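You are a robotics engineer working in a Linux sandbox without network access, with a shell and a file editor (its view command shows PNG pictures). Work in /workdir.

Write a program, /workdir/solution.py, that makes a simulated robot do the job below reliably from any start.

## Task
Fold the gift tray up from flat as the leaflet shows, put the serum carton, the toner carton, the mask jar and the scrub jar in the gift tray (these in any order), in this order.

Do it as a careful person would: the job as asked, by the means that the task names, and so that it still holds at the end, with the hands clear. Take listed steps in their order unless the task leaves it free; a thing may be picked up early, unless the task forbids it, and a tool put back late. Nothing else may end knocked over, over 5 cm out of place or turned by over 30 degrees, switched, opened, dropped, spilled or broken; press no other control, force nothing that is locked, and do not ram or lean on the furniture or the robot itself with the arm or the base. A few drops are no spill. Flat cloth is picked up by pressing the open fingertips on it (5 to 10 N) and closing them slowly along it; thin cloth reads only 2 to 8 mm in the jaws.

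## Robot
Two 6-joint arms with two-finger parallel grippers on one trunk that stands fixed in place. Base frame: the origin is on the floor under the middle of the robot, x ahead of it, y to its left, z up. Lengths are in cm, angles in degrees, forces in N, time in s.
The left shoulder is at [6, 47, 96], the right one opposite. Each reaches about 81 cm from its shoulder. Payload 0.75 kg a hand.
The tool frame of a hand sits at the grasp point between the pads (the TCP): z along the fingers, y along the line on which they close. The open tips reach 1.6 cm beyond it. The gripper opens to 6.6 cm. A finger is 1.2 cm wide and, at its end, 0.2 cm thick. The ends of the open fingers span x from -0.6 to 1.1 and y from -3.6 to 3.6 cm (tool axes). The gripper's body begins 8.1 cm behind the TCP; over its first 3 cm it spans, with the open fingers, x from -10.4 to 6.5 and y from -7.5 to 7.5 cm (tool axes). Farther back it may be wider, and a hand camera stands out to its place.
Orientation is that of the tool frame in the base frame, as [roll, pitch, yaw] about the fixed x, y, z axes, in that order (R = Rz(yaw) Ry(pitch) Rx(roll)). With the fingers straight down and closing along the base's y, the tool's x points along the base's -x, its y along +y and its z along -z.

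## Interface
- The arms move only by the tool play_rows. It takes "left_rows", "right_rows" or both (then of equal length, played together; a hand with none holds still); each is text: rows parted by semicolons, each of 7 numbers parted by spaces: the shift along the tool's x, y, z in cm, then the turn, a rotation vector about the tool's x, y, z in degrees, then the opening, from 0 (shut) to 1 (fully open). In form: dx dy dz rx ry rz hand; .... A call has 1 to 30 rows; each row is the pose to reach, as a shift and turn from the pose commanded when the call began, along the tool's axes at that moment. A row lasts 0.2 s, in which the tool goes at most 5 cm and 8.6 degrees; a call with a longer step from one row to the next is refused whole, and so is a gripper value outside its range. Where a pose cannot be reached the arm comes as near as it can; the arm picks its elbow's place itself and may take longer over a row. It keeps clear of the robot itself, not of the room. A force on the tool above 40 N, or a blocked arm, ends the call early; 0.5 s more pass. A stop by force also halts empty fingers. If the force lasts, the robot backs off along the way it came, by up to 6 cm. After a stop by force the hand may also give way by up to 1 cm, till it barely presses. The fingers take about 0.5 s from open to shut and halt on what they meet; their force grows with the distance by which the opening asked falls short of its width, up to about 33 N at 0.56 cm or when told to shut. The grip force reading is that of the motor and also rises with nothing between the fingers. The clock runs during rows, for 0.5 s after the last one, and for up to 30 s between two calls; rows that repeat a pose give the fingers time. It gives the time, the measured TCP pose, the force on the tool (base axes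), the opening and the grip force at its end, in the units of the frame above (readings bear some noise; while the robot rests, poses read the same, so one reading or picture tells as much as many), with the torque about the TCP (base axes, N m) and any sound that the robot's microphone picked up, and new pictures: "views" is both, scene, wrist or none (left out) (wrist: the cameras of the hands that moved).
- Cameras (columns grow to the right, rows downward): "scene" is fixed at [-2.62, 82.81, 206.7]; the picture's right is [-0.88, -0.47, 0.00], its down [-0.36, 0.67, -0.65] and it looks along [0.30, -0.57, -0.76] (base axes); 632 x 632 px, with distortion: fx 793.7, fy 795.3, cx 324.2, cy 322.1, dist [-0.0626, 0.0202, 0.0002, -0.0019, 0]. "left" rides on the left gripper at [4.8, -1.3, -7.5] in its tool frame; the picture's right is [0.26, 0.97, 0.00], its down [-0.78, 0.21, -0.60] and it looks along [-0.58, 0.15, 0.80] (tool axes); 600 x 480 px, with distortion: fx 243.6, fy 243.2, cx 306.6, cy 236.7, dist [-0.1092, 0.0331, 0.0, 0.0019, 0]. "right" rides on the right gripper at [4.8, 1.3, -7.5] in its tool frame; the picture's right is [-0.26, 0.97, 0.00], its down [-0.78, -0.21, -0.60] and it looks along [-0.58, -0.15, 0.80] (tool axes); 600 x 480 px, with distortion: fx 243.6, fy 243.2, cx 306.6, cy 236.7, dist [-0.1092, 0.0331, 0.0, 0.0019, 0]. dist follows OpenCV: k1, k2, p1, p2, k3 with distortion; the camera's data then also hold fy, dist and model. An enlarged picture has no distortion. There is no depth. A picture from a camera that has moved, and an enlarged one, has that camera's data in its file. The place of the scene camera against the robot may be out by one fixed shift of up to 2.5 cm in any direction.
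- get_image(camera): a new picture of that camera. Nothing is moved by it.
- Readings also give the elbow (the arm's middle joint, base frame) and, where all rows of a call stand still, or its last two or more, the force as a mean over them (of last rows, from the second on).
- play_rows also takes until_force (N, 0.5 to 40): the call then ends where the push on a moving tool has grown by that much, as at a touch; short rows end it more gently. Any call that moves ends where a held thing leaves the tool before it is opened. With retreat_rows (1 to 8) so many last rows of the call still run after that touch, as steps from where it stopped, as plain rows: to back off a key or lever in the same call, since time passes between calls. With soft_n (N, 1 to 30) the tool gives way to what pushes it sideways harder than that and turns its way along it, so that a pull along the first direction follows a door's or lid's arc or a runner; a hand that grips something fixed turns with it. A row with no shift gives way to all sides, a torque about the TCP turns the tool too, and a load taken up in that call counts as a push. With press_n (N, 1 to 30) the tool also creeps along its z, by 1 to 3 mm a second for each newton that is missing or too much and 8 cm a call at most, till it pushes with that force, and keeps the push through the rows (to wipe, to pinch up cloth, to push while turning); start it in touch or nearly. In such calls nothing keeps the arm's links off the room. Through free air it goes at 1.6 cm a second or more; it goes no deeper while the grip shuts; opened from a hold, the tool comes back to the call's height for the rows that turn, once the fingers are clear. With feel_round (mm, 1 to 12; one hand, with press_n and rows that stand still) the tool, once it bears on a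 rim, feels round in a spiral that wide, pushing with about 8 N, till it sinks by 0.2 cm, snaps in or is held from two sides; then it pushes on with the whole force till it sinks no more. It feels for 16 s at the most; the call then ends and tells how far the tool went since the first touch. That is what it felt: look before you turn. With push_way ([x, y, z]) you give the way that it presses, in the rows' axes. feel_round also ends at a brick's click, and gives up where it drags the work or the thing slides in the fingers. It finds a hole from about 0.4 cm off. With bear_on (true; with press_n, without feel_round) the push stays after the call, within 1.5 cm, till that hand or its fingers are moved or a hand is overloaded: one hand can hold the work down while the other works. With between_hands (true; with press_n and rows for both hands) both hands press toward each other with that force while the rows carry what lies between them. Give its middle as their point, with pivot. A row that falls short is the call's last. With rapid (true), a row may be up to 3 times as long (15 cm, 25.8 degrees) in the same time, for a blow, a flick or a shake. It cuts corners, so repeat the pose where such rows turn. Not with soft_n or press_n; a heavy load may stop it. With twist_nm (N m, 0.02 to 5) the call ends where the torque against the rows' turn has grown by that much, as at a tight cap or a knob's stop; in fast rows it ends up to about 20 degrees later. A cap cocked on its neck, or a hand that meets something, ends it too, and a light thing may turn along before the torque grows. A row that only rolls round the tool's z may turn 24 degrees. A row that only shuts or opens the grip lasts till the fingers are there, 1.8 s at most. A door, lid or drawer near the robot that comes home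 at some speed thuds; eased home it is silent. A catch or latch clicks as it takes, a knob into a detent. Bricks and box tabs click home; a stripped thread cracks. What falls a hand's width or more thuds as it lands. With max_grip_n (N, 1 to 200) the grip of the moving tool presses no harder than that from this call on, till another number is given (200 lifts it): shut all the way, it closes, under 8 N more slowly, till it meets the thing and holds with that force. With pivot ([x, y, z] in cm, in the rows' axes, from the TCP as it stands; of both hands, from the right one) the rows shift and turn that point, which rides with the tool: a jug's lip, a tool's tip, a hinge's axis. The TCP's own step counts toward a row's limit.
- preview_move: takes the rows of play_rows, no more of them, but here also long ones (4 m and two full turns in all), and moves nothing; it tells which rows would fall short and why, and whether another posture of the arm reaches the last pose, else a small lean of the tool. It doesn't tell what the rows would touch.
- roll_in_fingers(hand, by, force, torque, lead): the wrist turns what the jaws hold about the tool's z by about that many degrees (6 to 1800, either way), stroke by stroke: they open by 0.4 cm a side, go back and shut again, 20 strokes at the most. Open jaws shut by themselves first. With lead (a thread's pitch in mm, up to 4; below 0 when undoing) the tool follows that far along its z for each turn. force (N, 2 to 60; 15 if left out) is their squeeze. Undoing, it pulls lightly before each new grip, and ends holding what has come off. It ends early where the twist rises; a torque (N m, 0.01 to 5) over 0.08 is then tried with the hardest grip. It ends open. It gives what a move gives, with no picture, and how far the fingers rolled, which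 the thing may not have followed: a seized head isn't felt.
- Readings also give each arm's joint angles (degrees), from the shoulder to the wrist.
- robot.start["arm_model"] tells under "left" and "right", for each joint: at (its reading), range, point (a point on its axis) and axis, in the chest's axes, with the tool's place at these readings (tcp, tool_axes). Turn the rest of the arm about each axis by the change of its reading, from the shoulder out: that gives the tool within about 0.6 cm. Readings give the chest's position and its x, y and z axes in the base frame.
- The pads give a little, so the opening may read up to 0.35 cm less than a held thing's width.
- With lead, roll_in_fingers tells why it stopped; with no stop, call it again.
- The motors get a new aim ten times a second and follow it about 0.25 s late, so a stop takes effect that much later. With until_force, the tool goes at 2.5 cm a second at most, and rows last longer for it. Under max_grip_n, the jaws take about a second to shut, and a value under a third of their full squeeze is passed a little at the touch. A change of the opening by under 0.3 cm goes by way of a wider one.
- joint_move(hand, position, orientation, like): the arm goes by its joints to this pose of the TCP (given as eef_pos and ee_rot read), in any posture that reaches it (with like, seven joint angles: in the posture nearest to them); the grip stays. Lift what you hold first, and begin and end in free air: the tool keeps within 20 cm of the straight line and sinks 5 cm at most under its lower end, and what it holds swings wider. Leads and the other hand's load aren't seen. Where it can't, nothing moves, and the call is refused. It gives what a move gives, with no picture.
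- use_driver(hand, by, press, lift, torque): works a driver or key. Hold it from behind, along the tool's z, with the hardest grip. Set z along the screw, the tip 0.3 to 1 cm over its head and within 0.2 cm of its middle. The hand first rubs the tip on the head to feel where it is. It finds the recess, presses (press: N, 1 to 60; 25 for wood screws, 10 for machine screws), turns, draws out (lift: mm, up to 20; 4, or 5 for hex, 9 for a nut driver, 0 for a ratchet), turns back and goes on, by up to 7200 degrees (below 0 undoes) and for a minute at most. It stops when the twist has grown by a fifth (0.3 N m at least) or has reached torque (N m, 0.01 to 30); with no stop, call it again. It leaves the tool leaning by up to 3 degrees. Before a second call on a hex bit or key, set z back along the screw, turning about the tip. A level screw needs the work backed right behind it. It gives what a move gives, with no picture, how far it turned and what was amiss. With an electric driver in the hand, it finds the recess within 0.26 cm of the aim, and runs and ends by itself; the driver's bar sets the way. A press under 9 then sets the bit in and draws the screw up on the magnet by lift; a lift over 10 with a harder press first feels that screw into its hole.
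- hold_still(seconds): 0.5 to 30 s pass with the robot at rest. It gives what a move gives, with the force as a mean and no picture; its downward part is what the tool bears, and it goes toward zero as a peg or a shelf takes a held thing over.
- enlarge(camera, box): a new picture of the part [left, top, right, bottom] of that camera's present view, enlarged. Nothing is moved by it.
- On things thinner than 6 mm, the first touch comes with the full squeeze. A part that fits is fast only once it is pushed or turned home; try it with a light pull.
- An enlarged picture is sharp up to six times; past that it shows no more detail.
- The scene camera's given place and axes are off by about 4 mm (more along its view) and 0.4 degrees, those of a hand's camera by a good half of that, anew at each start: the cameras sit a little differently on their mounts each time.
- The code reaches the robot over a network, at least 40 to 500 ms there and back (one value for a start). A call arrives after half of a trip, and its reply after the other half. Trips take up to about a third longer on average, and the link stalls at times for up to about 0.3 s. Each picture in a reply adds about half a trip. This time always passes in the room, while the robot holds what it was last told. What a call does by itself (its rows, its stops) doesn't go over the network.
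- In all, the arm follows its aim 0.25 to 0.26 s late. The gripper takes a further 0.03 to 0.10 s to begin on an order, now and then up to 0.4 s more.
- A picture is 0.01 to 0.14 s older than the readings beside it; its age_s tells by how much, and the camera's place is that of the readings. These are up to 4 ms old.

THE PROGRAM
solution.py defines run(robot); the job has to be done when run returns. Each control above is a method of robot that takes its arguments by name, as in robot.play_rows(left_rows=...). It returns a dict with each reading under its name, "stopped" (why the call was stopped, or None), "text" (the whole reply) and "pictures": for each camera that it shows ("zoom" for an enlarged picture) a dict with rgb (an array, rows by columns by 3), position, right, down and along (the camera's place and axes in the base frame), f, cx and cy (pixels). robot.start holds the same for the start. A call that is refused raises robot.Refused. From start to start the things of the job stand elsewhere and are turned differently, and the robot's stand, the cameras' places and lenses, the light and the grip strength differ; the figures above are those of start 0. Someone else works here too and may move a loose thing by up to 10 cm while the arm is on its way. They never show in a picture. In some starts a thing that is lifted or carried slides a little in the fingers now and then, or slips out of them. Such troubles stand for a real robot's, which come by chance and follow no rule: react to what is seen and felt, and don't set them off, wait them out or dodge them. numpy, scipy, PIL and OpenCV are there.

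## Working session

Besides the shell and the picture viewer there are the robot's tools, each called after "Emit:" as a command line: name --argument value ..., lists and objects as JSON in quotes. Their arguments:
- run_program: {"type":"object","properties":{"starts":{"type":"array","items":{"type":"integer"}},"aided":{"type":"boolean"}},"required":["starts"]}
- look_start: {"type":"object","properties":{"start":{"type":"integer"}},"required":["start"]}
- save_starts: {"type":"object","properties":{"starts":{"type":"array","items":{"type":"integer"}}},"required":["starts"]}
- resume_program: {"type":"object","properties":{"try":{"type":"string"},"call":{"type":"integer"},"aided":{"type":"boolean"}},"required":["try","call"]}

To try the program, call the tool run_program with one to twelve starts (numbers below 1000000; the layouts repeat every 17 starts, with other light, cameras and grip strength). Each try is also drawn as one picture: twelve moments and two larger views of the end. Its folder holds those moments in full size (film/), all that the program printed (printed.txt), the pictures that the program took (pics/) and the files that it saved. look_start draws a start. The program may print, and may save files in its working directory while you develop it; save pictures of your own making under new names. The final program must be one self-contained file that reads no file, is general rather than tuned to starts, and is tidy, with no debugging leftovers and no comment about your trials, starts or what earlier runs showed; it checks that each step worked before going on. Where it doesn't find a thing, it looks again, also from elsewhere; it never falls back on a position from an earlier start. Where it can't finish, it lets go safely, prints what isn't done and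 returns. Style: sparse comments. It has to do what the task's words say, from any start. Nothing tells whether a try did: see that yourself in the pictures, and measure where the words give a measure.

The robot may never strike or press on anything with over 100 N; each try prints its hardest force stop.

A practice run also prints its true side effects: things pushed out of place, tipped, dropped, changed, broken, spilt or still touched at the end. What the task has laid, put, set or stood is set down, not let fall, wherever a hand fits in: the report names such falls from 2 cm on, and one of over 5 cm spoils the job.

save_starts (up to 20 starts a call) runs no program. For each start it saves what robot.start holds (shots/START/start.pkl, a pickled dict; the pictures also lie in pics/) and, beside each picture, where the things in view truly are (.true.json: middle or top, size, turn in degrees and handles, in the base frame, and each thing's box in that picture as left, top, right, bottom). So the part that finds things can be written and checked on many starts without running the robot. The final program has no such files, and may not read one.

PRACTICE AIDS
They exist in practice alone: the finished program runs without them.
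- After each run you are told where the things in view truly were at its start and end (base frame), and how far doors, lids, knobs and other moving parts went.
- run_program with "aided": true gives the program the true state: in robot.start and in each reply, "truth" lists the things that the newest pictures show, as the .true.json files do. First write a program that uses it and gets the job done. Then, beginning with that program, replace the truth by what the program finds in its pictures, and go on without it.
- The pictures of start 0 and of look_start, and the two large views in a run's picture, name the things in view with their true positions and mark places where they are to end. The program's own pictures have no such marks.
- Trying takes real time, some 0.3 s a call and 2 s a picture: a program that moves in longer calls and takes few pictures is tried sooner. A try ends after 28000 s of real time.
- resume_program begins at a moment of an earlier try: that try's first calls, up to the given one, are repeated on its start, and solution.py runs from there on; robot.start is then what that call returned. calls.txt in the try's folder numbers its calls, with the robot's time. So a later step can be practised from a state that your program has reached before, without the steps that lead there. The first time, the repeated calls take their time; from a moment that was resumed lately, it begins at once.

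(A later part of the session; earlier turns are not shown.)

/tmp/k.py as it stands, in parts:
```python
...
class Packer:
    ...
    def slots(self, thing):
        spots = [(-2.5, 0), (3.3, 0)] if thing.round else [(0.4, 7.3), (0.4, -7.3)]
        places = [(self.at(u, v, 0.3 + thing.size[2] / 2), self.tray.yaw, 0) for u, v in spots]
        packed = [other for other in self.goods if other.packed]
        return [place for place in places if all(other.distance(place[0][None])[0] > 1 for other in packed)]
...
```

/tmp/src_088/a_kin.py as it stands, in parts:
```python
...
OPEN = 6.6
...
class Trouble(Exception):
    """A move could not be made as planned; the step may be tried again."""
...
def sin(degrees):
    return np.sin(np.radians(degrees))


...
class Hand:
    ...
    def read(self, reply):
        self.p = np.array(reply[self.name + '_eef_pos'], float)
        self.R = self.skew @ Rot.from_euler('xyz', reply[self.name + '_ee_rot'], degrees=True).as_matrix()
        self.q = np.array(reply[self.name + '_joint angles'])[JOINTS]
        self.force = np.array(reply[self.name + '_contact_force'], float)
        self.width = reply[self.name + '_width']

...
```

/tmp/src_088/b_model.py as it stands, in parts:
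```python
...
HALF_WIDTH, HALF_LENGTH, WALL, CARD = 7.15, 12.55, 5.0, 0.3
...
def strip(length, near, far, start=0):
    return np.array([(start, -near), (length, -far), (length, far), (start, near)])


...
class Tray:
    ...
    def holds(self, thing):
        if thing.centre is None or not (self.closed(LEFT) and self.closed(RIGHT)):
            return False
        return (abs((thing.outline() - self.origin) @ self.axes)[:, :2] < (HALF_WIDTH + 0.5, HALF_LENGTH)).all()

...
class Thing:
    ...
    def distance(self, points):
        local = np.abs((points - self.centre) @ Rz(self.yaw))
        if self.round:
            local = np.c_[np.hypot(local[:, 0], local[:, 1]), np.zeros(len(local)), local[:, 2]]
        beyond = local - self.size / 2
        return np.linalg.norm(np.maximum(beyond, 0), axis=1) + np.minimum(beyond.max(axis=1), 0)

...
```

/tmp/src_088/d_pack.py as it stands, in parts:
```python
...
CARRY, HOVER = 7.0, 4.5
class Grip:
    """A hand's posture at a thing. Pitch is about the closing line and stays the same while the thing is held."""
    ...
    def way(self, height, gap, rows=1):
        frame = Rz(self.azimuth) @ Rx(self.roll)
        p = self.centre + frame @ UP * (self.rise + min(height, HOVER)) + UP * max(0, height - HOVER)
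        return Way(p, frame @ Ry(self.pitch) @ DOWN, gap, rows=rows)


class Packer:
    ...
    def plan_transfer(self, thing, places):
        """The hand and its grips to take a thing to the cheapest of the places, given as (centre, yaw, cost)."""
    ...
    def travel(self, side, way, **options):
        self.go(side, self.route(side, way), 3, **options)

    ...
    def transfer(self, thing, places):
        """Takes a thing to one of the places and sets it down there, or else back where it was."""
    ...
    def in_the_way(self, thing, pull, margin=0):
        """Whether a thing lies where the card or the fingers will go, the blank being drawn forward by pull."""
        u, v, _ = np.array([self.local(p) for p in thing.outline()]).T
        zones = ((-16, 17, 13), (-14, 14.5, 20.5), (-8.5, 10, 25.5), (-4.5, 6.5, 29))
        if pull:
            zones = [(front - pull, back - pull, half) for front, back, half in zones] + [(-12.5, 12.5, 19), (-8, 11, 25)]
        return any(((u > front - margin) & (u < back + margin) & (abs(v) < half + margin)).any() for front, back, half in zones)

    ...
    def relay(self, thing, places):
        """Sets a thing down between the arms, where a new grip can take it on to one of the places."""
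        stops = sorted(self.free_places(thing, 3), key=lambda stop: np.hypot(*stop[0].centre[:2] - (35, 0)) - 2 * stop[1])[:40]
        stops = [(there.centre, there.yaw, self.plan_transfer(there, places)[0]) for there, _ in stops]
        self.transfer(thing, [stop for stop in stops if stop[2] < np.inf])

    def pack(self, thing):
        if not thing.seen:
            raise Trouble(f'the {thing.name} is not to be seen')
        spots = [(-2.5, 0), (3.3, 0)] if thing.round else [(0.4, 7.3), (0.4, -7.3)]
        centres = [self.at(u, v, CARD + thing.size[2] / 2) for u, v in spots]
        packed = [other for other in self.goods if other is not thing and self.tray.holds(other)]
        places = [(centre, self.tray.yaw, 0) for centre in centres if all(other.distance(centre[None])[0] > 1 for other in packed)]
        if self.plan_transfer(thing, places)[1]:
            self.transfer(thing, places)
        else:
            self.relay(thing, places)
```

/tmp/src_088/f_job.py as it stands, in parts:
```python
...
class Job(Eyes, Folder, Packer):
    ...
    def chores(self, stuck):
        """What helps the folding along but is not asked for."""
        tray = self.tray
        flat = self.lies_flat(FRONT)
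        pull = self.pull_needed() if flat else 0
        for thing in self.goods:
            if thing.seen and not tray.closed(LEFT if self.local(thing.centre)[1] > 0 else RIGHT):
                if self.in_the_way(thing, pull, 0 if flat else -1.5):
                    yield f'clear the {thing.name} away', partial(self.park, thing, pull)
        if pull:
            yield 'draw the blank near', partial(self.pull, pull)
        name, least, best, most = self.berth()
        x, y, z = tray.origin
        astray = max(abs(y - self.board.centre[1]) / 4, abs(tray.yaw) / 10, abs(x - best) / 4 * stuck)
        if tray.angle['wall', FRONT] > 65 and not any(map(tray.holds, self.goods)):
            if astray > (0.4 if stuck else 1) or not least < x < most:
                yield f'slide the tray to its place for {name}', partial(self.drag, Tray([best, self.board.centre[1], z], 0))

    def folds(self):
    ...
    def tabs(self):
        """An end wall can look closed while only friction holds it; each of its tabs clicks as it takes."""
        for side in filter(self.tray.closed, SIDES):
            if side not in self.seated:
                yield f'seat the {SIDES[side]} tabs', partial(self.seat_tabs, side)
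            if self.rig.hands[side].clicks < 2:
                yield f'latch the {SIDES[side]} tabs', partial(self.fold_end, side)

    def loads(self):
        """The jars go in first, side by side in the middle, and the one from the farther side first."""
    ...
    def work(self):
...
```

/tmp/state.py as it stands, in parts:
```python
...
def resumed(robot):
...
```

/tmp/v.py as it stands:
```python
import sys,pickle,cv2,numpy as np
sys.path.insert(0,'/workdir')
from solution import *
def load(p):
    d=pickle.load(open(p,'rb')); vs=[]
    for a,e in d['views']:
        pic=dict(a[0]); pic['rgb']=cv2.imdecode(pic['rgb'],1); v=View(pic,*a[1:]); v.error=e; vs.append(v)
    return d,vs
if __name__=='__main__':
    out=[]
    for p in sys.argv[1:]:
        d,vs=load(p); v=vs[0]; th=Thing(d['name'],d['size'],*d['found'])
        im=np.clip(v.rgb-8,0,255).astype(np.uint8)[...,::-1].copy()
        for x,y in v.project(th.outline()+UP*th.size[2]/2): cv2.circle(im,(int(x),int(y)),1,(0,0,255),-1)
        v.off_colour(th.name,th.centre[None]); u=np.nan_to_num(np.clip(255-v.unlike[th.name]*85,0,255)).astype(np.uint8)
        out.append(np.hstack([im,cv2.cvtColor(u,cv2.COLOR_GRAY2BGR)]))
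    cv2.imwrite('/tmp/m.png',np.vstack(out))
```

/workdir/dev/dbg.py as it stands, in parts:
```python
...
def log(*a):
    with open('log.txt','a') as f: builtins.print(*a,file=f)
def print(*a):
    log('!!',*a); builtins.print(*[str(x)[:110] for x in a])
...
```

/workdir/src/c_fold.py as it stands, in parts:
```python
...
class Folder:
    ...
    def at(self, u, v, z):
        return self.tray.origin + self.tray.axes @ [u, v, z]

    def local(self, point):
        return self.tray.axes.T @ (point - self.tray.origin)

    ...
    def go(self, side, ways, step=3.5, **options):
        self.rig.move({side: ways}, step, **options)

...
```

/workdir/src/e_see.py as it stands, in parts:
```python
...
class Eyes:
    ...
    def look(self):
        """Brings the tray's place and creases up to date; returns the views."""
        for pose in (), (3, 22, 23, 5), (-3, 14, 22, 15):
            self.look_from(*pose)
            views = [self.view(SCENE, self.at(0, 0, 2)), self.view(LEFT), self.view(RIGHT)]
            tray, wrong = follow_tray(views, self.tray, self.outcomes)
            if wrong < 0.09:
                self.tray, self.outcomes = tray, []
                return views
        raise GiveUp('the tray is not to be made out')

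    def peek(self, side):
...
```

```bash
cd /workdir && python3 - <<'E'
p='src/d_pack.py'; s=open(p).read()
old=s[s.index("    def pack(self, thing):"):]
new='''    def slots(self, thing):
        spots = [(-2.5, 0), (3.3, 0)] if thing.round else [(0.4, 7.3), (0.4, -7.3)]
        return np.array([self.at(u, v, CARD + thing.size[2] / 2) for u, v in spots])

    def astray(self, thing):
        """Whether a thing in the tray takes up room that is meant for another."""
        askew = not thing.round and abs(sin(thing.yaw - self.tray.yaw)) > 0.3
        return askew or np.linalg.norm(self.slots(thing) - thing.centre, axis=1).min() > 2

    def pack(self, thing):
        if not thing.seen:
            raise Trouble(f'the {thing.name} is not to be seen')
        packed = [other for other in self.goods if other is not thing and self.tray.holds(other)]
        places = [(centre, self.tray.yaw, 0) for centre in self.slots(thing) if all(other.distance(centre[None])[0] > 1 for other in packed)]
        if self.plan_transfer(thing, places)[1]:
            self.transfer(thing, places)
        else:
            self.relay(thing, places)

'''
s=s.replace(old,new); open(p,'w').write(s)
p='src/f_job.py'; s=open(p).read()
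s=s.replace("""        if pull:
            yield 'draw the blank near'""","""            if thing.seen and tray.holds(thing) and self.astray(thing):
                yield f'set the {thing.name} straight', partial(self.pack, thing)
        if pull:
            yield 'draw the blank near'""")
s=s.replace("""        astray = max(abs(y""","""        off = max(abs(y""").replace("if astray > (0.4","if off > (0.4")
open(p,'w').write(s)
E
sed -n 236,243p runs/089_start146/log.txt | cut -c1-120; sed -n 283,300p runs/089_start146/calls.txt | cut -c1-80
cat > dev/r4.py <<'E'
DROPS=[('jar',(0.5,-7.5,0)),('carton',(0,12,0))]
def run(robot):
    job=resumed(robot); job.seated={1,-1}
    for h in job.rig.hands.values(): h.clicks=2
    plain=job.set_down
    def set_down(side,grip):
        kind='jar' if job.rig.hands[side].width>3.85 else 'carton'
        if DROPS and DROPS[0][0]==kind:
            u,v,a=DROPS.pop(0)[1]
            g=Grip(job.at(u,v*side*-1 if kind=='jar' else v*side,job.local(grip.centre)[2]),grip.azimuth+a,grip.pitch,grip.roll)
            job.travel(side,g.way(CARRY,0),carrying=True); job.go(side,[g.way(CARRY,OPEN,3)]); job.go(side,[g.way(CARRY,0,3)])
            raise Trouble('TEST DROP '+kind)
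        plain(side,grip)
    job.set_down=set_down; job.find_blank=lambda:None
    try: job.work()
    except (Trouble,GiveUp) as t: print(t)
    print([name for name,_ in (*job.folds(), *job.tabs(), *job.loads())])
E
```

```text
STEP seat the left tabs 1
[293] seat_tabs l [-0.  11.6  6.5] w0.00 e[-0.  -0.1  0. ] o0.2 F[ 1. -0.  2.] q5=61 bw=90 fw=92 lbe=90 lfe=90 liw=98 lo
[294] seat_tabs l [-0.1 11.6  5.2] w0.00 e[-0.1 -0.1 -0. ] o0.2 F[ 3. -2. 20.] q5=59 bw=90 fw=92 lbe=90 lfe=90 liw=86 lo
[295] seat_tabs l [-0.1 11.8  9. ] w0.00 e[-0.1  0.1 -0. ] o0.2 F[-0.  0. -3.] q5=65 bw=90 fw=92 lbe=90 lfe=90 liw=86 lo
LOOK v25 t=569 [39.1  2.6 74.8  2. ] w=0.012 fw=94 bw=92 rfe=87 rbe=88 lfe=88 lbe=86 row=89 rwt=88 riw=92 low=89 lwt=88 
STEP put the scrub jar in the tray 1
[301] approach r [  3.8 -37.1  10. ][  4.  -30.5  10. ] w6.57 e[0.  0.1 0. ] o-0.3 F[ 0. -0.  2.] q5=56 bw=90 fw=92 lbe=
[302] approach r [  3.7 -37.1   5.5][  3.9 -30.6   5.5] w6.57 e[-0.   0.1  0.1] o-0.3 F[ 0. -0.  2.] q5=49 bw=90 fw=92 l
283 546.5 s play_rows
284 549.2 s play_rows
285 551.2 s play_rows
286 555.6 s play_rows
287 556.5 s joint_move
288 557.4 s joint_move
289 558.2 s play_rows
290 558.4 s enlarge
291 558.7 s get_image
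292 559.0 s get_image
293 564.4 s play_rows
294 566.2 s play_rows
295 567.6 s play_rows
296 569.1 s play_rows
297 569.2 s enlarge
298 569.5 s get_image
299 569.9 s get_image
300 574.4 s play_rows
```

```bash
cd /workdir && sed -i "s/    job=resumed(robot); job.seated={1,-1}/    robot.start.setdefault('pictures',{}); robot.start['pictures']['scene']=robot.get_image(camera='scene')['pictures']['scene']\n    job=resumed(robot); job.seated={1,-1}/" dev/r4.py && ./mkres dev/r4.py 089_start146:299 && tail -22 solution.py | head -8 | cut -c1-150
```

```text
        h.offset[2]=s['off'][side]; h.skew=rotation(job.errors[side][:3]); h.read(robot.start)
    for t in robot.start.get('truth') or []: job.rig.truth[t['name']]=t
    log('RESUMED',job.tray.vector()[:4],job.rig.ang())
    return job
DROPS=[('jar',(0.5,-7.5,0)),('carton',(0,12,0))]
def run(robot):
    robot.start.setdefault('pictures',{}); robot.start['pictures']['scene']=robot.get_image(camera='scene')['pictures']['scene']
    job=resumed(robot); job.seated={1,-1}
```

Emit:
resume_program --try "089_start146" --call 299 --aided true

```text
start 146: the program ran to its end; ended at 895 s after 184 calls; force stops 3, the hardest at 59 N; side effects: none; picture: runs/090_start146/film.png
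truly, at the start (base frame, cm): gift tray middle [39.9, 2.4, 74.9], turned -91.0 degrees; serum carton middle [32.2, 40.6, 76.3], turned -22.0 degrees; gift tray inside top [40.3, 2.4, 75.1], turned -91.0 degrees; toner carton middle [57.2, -19.3, 76.5], turned 108.0 degrees; mask jar middle [49.6, 43.4, 76.0], turned 176.0 degrees; scrub jar middle [57.8, -2.9, 76.8], turned -123.0 degrees; gift tray front wall middle [30.2, 2.6, 74.9], turned to -0.0 degrees (shut 90.0, open 0.0); gift tray right outer wall middle [39.6, -12.8, 74.9], turned to 0.0 degrees (shut 90.0, open 0.0); gift tray right front ear middle [30.0, -12.8, 74.9], turned to 0.0 degrees (shut 90.0, open 0.0); blue work board middle [41.9, 2.3, 74.4], turned -91.0 degrees; gift tray right wall top middle [39.6, -15.7, 74.9], turned to -0.0 degrees (shut 90.0, open 0.0); gift tray left inner wall middle [40.4, 23.2, 74.9], turned to -0.0 degrees (shut 90.0, open 0.0); gift tray right inner wall middle [39.5, -18.5, 74.9], turned to -0.0 degrees (shut 90.0, open 0.0); gift tray left wall top middle [40.3, 20.4, 74.9], turned to -0.0 degrees (shut 90.0, open 0.0); gift tray back wall middle [49.7, 2.2, 74.9], turned to -0.0 degrees (shut 90.0, open 0.0); gift tray right back ear middle [49.2, -13.2, 74.9], turned to 0.0 degrees (shut 90.0, open 0.0)
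truly, at the end (base frame, cm): gift tray middle [40.0, 5.9, 74.9], turned -89.0 degrees; serum carton middle [40.4, 13.4, 76.8], turned 0.0 degrees; gift tray inside top [40.4, 5.9, 75.1], turned -89.0 degrees; toner carton middle [40.6, -2.0, 76.8], turned 0.0 degrees; mask jar middle [43.7, 6.2, 77.1], turned 177.0 degrees; scrub jar middle [37.6, 6.0, 77.1], turned -41.0 degrees; gift tray left wall top middle [39.9, 18.1, 80.0], turned to 92.9 degrees (shut 90.0, open 0.0); gift tray right wall top middle [40.2, -6.4, 80.0], turned to 93.7 degrees (shut 90.0, open 0.0); gift tray left outer wall middle [39.9, 18.5, 77.5], turned to 89.5 degrees (shut 90.0, open 0.0); gift tray right outer wall middle [40.2, -6.8, 77.5], turned to 89.5 degrees (shut 90.0, open 0.0); gift tray left inner wall middle [39.9, 17.7, 77.5], turned to 86.3 degrees (shut 90.0, open 0.0); gift tray right inner wall middle [40.2, -6.0, 77.5], turned to 85.5 degrees (shut 90.0, open 0.0); gift tray left front ear middle [36.0, 18.1, 77.4], turned to 89.6 degrees (shut 90.0, open 0.0); gift tray right front ear middle [36.2, -6.5, 77.4], turned to 89.6 degrees (shut 90.0, open 0.0); blue work board middle [42.0, 2.4, 74.4], turned -91.0 degrees; gift tray front wall middle [32.9, 5.8, 77.5], turned to 90.3 degrees (shut 90.0, open 0.0)
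truly, parts that move: gift tray front wall turns from 90 (shut) to 0 (open) degrees: -0 at the start, -0 to 160.4 on the way, 90.3 at the end; gift tray right outer wall turns from 90 (shut) to 0 (open) degrees: 0 at the start, 0 to 90.5 on the way, 89.5 at the end; gift tray right front ear turns from 90 (shut) to 0 (open) degrees: 0 at the start, -77.1 to 162 on the way, 89.6 at the end; gift tray right wall top turns from 90 (shut) to 0 (open) degrees: -0 at the start, -0 to 99.7 on the way, 93.7 at the end; gift tray left inner wall turns from 90 (shut) to 0 (open) degrees: -0 at the start, -0 to 107.4 on the way, 86.3 at the end; gift tray right inner wall turns from 90 (shut) to 0 (open) degrees: -0 at the start, -0 to 108.8 on the way, 85.5 at the end; gift tray left wall top turns from 90 (shut) to 0 (open) degrees: -0 at the start, -0 to 98.9 on the way, 92.9 at the end; gift tray back wall turns from 90 (shut) to 0 (open) degrees: -0 at the start, -0.1 to 160.6 on the way, 90.7 at the end
TEST DROP jar
TEST DROP carton
stopped in row 6 (right hand): the force on the tool passed its limit at 52 N (the readings are from after the
stopped in row 6 (right hand): the force on the tool passed its limit at 59 N (the readings are from after the
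retried: {'set the scrub jar straight': 2, 'put the toner carton in the tray': 4}
[]
```

```bash
cd /workdir && grep -vE "^\[[0-9]+\] (approach|back_off)" runs/090_start146/log.txt | sed -E 's/ e\[[^]]*\] o[-0-9.]+//; s/ q5=[0-9]+//; s/ (bw|fw)=.* T/ T/' | cut -c1-170 | head -120
```

```text
RESUMED [39.1  2.6 74.8  2. ] T39.7,2.5,1
LOOK v1 t=570 [39.6  2.4 74.8  1.1] w=0.012 T39.7,2.5,1
SPOT v2 board n=7 [42.1  2.1 74.4] -1 s=0.42 
SPOT v serum carton n=7 [32.7 40.9 75.8] 166 s=0.53 ([32.3, 40.7, 76.2], -20.0)
SPOT v toner carton n=7 [ 53.3 -26.1  76.5] 89 s=0.69 ([53.5, -25.5, 76.5], 89.0)
SPOT v mask jar n=7 [49.8 43.4 76. ] 0 s=0.92 ([49.6, 43.4, 76.0], 176.0)
SPOT v scrub jar n=7 [ 44.4 -31.1  76.8] 0 s=0.96 ([44.8, -30.7, 76.8], -104.0)
SPOT v serum carton n=11 [32.1 40.8 75.9] 161 s=0.99 ([32.3, 40.7, 76.2], -20.0)
STEP put the scrub jar in the tray 1
SPOT v3 scrub jar n=1 [ 44.3 -30.1  76.8] 0 s=0.91 ([44.8, -30.7, 76.8], -104.0)
[22] transfer r [  4.1 -35.9   0.9][  4.3 -29.3   0.9] w6.62 F[2. 1. 3.] T39.7,2.5,1
[23] transfer r [  4.2 -34.8   0.8][  4.3 -30.5   0.8] w4.30 F[-0.  0.  3.] T39.7,2.5,1
[24] transfer r [  4.2 -34.7   7.7][  4.2 -30.4   7.7] w4.30 F[ 0.  0. -4.] T39.7,2.5,1
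[25] set_down r [ 0.3 -9.7  8. ][ 0.3 -5.4  8. ] w4.30 F[-5. -6.  0.] T39.7,2.5,1
[26] set_down r [  0.4 -10.8   8.1][ 0.4 -4.2  8.1] w6.60 F[-2. -5. -0.] T39.7,2.5,1
[27] set_down r [ 0.4 -7.4  8.1] w0.00 F[-3. -4.  0.] T39.7,2.5,1
!! TEST DROP jar
LOOK v4 t=616 [39.6  2.4 74.8  1.2] w=0.013 T39.7,2.5,1
SPOT v5 scrub jar n=3 [ 44.4 -30.1  76.8] 0 s=0.00 ([40.6, -5.7, 77.1], -102.0)
SPOT v scrub jar n=7 [40.4 -6.  77.1] 0 s=1.00 ([40.6, -5.7, 77.1], -102.0)
STEP set the scrub jar straight 1
SPOT v6 scrub jar n=1 [40.6 -4.9 77.1] 0 s=1.00 ([40.6, -5.7, 77.1], -102.0)
[44] transfer r [-2.3 -7.9  1.1][ 4.2 -6.9  1.1] w6.59 F[1. 0. 1.] T39.7,2.5,1
[45] transfer r [-1.3 -7.8  0.8][ 2.9 -7.2  0.8] w4.27 F[-3. -5.  3.] T39.7,2.5,1
[46] transfer r [-1.3 -7.7  7.9][ 2.9 -7.   7.9] w4.27 F[-0.  0. -3.] T39.7,2.5,1
[47] set_down r [-3.2 -2.1  7.9][-1.7  1.9  7.9] w4.27 F[ -6. -12.  -1.] T39.7,2.5,1
[48] set_down r [-3.2 -2.2  3.9][-1.8  1.8  3.9] w4.27 F[-1. -0.  2.] T39.7,2.5,1
[49] set_down r [-3.2 -2.2  0.9][-1.7  1.8  0.9] w4.27 F[0. 1. 3.] T39.7,2.5,1
[50] set_down r [-3.5 -2.5 10. ][-1.7  2.4 10. ] w5.28 F[ 1.  0. -2.] T39.7,2.5,1
LOOK v7 t=656 [39.6  2.4 74.8  1.1] w=0.013 T39.7,2.5,1
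SPOT v scrub jar n=3 [37.5  1.3 77.1] 0 s=0.93 ([37.6, 1.6, 77.1], -41.0)
STEP put the mask jar in the tray 1
SPOT v8 mask jar n=1 [49.6 43.5 76. ] 0 s=1.00 ([49.6, 43.4, 76.0], 176.0)
[59] transfer l [10.4 37.6  0.1][10.5 44.2  0.1] w6.57 F[ 0. -0.  2.] T39.7,2.5,1
[60] transfer l [10.4 38.8 -0.1][10.5 43.1 -0.1] w4.28 F[ 3. -1.  4.] T39.7,2.5,1
[61] transfer l [10.4 38.9  7. ][10.5 43.1  7. ] w4.28 F[ 0. -1. -4.] T39.7,2.5,1
[62] set_down l [ 2.8 -2.2  8. ][2.9 2.1 8.1] w4.28 F[-7.  9. -1.] T39.7,2.5,1
[63] set_down l [ 2.8 -2.2  4.1][2.9 2.1 4.1] w4.28 F[0. 0. 1.] T39.7,2.5,1
[64] set_down l [ 2.9 -2.3  1.2][2.9 2.  1.2] w4.28 F[-0.  0.  6.] T39.7,2.5,1
[65] set_down l [ 2.8 -2.7 10.1][ 2.8  2.5 10.1] w5.26 F[ 1. -1. -3.] T39.7,2.5,1
LOOK v9 t=688 [39.6  2.4 74.8  1.1] w=0.013 T39.7,2.5,1
SPOT v mask jar n=3 [43.   2.7 77.1] 0 s=0.95 ([43.0, 2.7, 77.1], 177.0)
STEP put the toner carton in the tray 1
SPOT v10 toner carton n=1 [ 53.4 -25.5  76.5] 93 s=0.71 ([53.5, -25.5, 76.5], 89.0)
[74] transfer r [ 16.4 -28.3   0.7][  9.8 -28.5   0.7] w6.56 F[1. 0. 2.] T39.7,2.5,1
[75] transfer r [ 14.7 -28.4   0.5][ 11.3 -28.5   0.5] w3.45 F[4. 2. 7.] T39.7,2.5,1
[76] transfer r [ 14.7 -28.3   7.4][ 11.3 -28.4   7.4] w3.44 F[ 1.  0. -4.] T39.7,2.5,1
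[77] set_down r [ -0.1 -14.1   7.7][ -0.1 -10.6   7.7] w3.44 F[ 6.  5. -2.] T39.1,4.1,0
[78] set_down r [ -0.1 -15.5   7.9][-0.2 -8.9  7.9] w6.59 F[ 5.  5. -2.] T39.1,4.1,0
[79] set_down r [ -0.2 -12.2   8. ] w0.01 F[ 4.  4. -2.] T39.1,4.1,0
!! TEST DROP carton
LOOK v11 t=718 [39.1  4.  74.8  0.2] w=0.024 T39.1,4.1,0
SPOT v12 toner carton n=3 [ 53.2 -25.5  76.5] 93 s=0.00 ([40.3, -10.5, 76.5], 0.0)
SPOT v toner carton n=7 [ 40.1 -10.8  76.5] 0 s=0.79 ([40.3, -10.5, 76.5], 0.0)
STEP set the scrub jar straight 2
SPOT v13 scrub jar n=1 [36.5  2.9 77.1] 0 s=0.96 ([37.1, 3.2, 77.1], -42.0)
[95] transfer l [-2.6 -4.3  1.2][-2.6  2.3  1.2] w6.61 F[-0. -0.  2.] T39.1,4.1,0
[96] transfer l [-2.6 -3.1  1. ][-2.6  1.1  1. ] w4.25 F[ 1. -2.  1.] T39.1,4.1,0
[97] transfer l [-2.6 -3.2  8. ][-2.6  1.1  8. ] w4.25 F[ 0. -0. -4.] T39.1,4.1,0
[98] set_down l [-2.9 -2.3  8. ][-2.9  1.9  8. ] w4.25 F[ 6. -8. -3.] T39.1,4.1,0
[99] set_down l [-2.9 -2.2  4.2][-2.9  2.   4.2] w4.25 F[-1. -1.  2.] T39.1,4.1,0
[100] set_down l [-2.9 -2.2  0.9][-2.9  2.1  0.9] w4.25 F[-1.  0.  3.] T39.1,4.1,0
[101] set_down l [-2.9 -2.6 10. ][-2.9  2.6 10. ] w5.29 F[-1. -1. -3.] T39.1,4.1,0
LOOK v14 t=752 [39.1  4.  74.8  0.2] w=0.024 T39.1,4.1,0
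SPOT v scrub jar n=3 [36.8  4.1 77.1] 0 s=0.90 ([36.8, 4.4, 77.1], -42.0)
STEP put the toner carton in the tray 2
SPOT v15 toner carton n=1 [40.1 -9.8 76.5] 3 s=0.63 ([40.3, -10.5, 76.5], 0.0)
   >> stopped in row 6 (right hand): the force on the tool passed its limit at 52 N (the readings are from after the stop); the commanded pose is now the measured one
[110] transfer r [  1.5 -17.2   5.5][  1.3 -10.8   5.5] w6.45 F[-0.  0.  2.] T39.5,5.0,1
!! stopped in row 6 (right hand): the force on the tool passed its limit at 52 N (the readings are from after the stop); the commanded pose is now the measured one
LOOK v16 t=775 [39.5  5.  74.8  0.5] w=0.015 T39.5,5.0,1
SPOT v toner carton n=3 [ 40.2 -10.8  76.5] 0 s=0.80 ([40.3, -10.5, 76.5], 0.0)
STEP set the mask jar straight 1
SPOT v17 mask jar n=1 [42.6  4.7 77.1] 0 s=0.84 ([42.9, 5.0, 77.1], 176.0)
SPOT v18 mask jar n=1 [42.5  4.8 77.1] 0 s=0.96 ([42.9, 5.0, 77.1], 176.0)
[129] transfer l [ 2.6 -3.4  1.3][2.7 3.2 1.3] w6.57 F[ 1. -0.  2.] T39.5,5.0,1
[130] transfer l [ 2.5 -2.   1. ][2.5 2.2 1.1] w4.24 F[-6.  6.  3.] T39.5,5.0,1
[131] transfer l [ 2.7 -2.2  7.9][2.7 2.  7.9] w4.24 F[ 1. -0. -5.] T39.5,5.0,1
[132] set_down l [ 2.9 -2.3  8.1][2.9 2.  8.1] w4.24 F[-3.  4.  0.] T39.5,5.0,1
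[133] set_down l [ 2.9 -2.1  4.1][2.9 2.1 4.2] w4.24 F[ 1. -1.  1.] T39.5,5.0,1
[134] set_down l [ 2.9 -2.1  1.1][2.9 2.1 1.1] w4.24 F[-0.  0.  5.] T39.5,5.0,1
[135] set_down l [ 3.  -2.6 10.1][ 3.   2.7 10.2] w5.26 F[-0. -1. -4.] T39.5,5.0,1
LOOK v19 t=809 [39.5  5.  74.8  0.6] w=0.015 T39.5,5.0,1
SPOT v mask jar n=3 [43.4  5.2 77.1] 0 s=0.98 ([43.4, 5.4, 77.1], 176.0)
STEP put the toner carton in the tray 3
SPOT v20 toner carton n=1 [ 40.1 -10.   76.5] 2 s=0.63 ([40.3, -10.5, 76.5], 0.0)
   >> stopped in row 6 (right hand): the force on the tool passed its limit at 59 N (the readings are from after the stop); the commanded pose is now the measured one
[144] transfer r [  0.7 -18.    5.3][  0.9 -11.6   5.4] w6.42 F[ 1. -0.  4.] T40.0,5.8,1
!! stopped in row 6 (right hand): the force on the tool passed its limit at 59 N (the readings are from after the stop); the commanded pose is now the measured one
LOOK v21 t=833 [40.   5.7 74.8  0.5] w=0.014 T40.0,5.8,1
SPOT v toner carton n=3 [ 40.4 -10.7  76.5] 0 s=0.80 ([40.3, -10.5, 76.5], 0.0)
STEP put the toner carton in the tray 4
SPOT v22 toner carton n=1 [ 40.  -10.8  76.5] 0 s=0.77 ([40.3, -10.5, 76.5], 0.0)
[158] transfer r [ -0.3 -19.1   0.1][ -0.3 -13.4   3.2] w6.48 F[-5. -6.  6.] T40.0,5.8,1
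[159] transfer r [ -0.2 -17.8   0.7][ -0.2 -14.    2.7] w4.29 F[-0. -2.  6.] T40.0,5.8,1
[160] transfer r [ -0.5 -19.8   7. ][ -0.4 -16.7   8.6] w3.52 F[-1. -1. -5.] T40.0,5.8,1
[161] set_down r [-0.1 -9.1  8.6][-0.2 -5.6  8.6] w3.52 F[-6. -9. -0.] T40.0,5.8,1
[162] set_down r [ 0.1 -9.1  4.8][ 0.1 -5.6  4.8] w3.52 F[1. 2. 1.] T40.0,5.8,1
[163] set_down r [ 0.3 -9.   2.6][ 0.3 -5.5  2.6] w3.44 F[ 2. -1. 13.] T40.0,5.8,1
[164] set_down r [-0.  -9.6 10.9][-0.  -4.9 10.9] w4.66 F[ 0.  0. -2.] T40.0,5.7,0
LOOK v23 t=864 [40.   5.7 74.8  0.3] w=0.015 T40.0,5.7,0
SPOT v toner carton n=3 [40.6 -1.9 76.8] 2 s=0.78 ([40.6, -2.1, 76.8], 0.0)
STEP put the serum carton in the tray 1
SPOT v24 serum carton n=1 [32.4 41.1 75.8] 164 s=0.81 ([32.3, 40.8, 76.2], -20.0)
[173] transfer l [-8.6 32.3 -0. ][-6.4 38.5 -0. ] w6.55 F[ 1. -1.  2.] T40.0,5.7,0
[174] transfer l [-8.2 33.9 -0.1][-7.  37.2 -0.1] w3.53 F[ 0. -1.  3.] T40.0,5.7,0
[175] transfer l [-8.1 33.9  6.8][-7.  37.2  6.8] w3.53 F[-0.  0. -4.] T40.0,5.7,0
[176] set_down l [-0.   5.6  7.9][-0.   9.1  7.9] w3.53 F[-5.  6. -1.] T40.0,5.7,0
[177] set_down l [-0.   5.5  3.9][-0.   9.1  3.9] w3.53 F[ 1. -1.  1.] T40.0,5.7,0
[178] set_down l [0.  5.5 0.8][0.1 8.9 0.8] w3.48 F[2. 0. 4.] T40.0,5.7,0
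[179] set_down l [-0.1  4.9  9.9][-0.1  9.5  9.9] w4.57 F[ 0.  2. -3.] T40.0,5.9,1
LOOK v25 t=894 [40.   5.8 74.8  0.6] w=0.018 T40.0,5.9,1
SPOT v serum carton n=3 [40.4 13.1 76.8] 2 s=0.63 ([40.4, 13.4, 76.8], 0.0)
!! []
```

View /workdir/runs/090_start146/film.png

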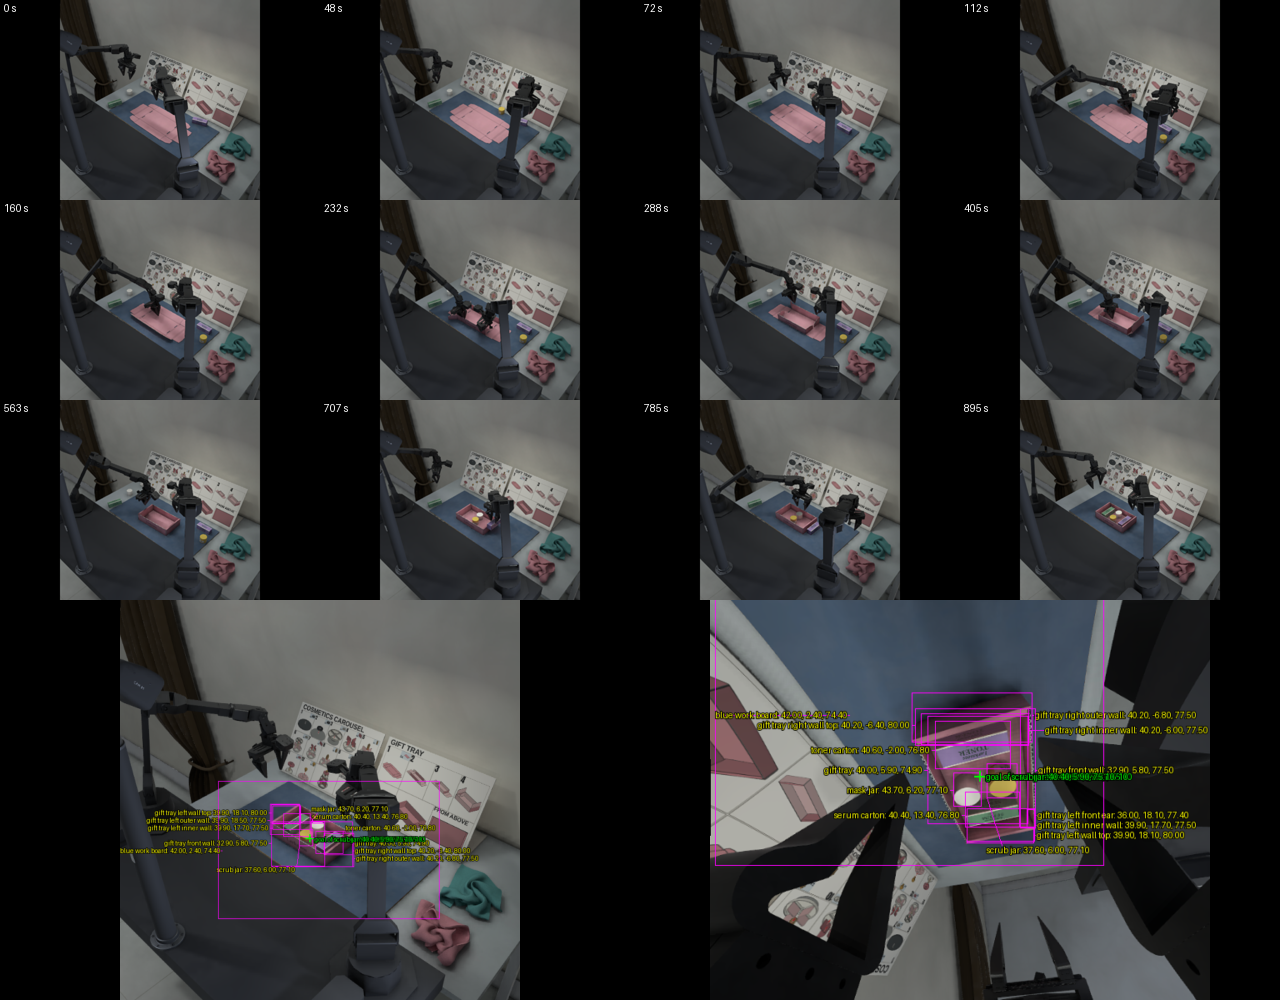

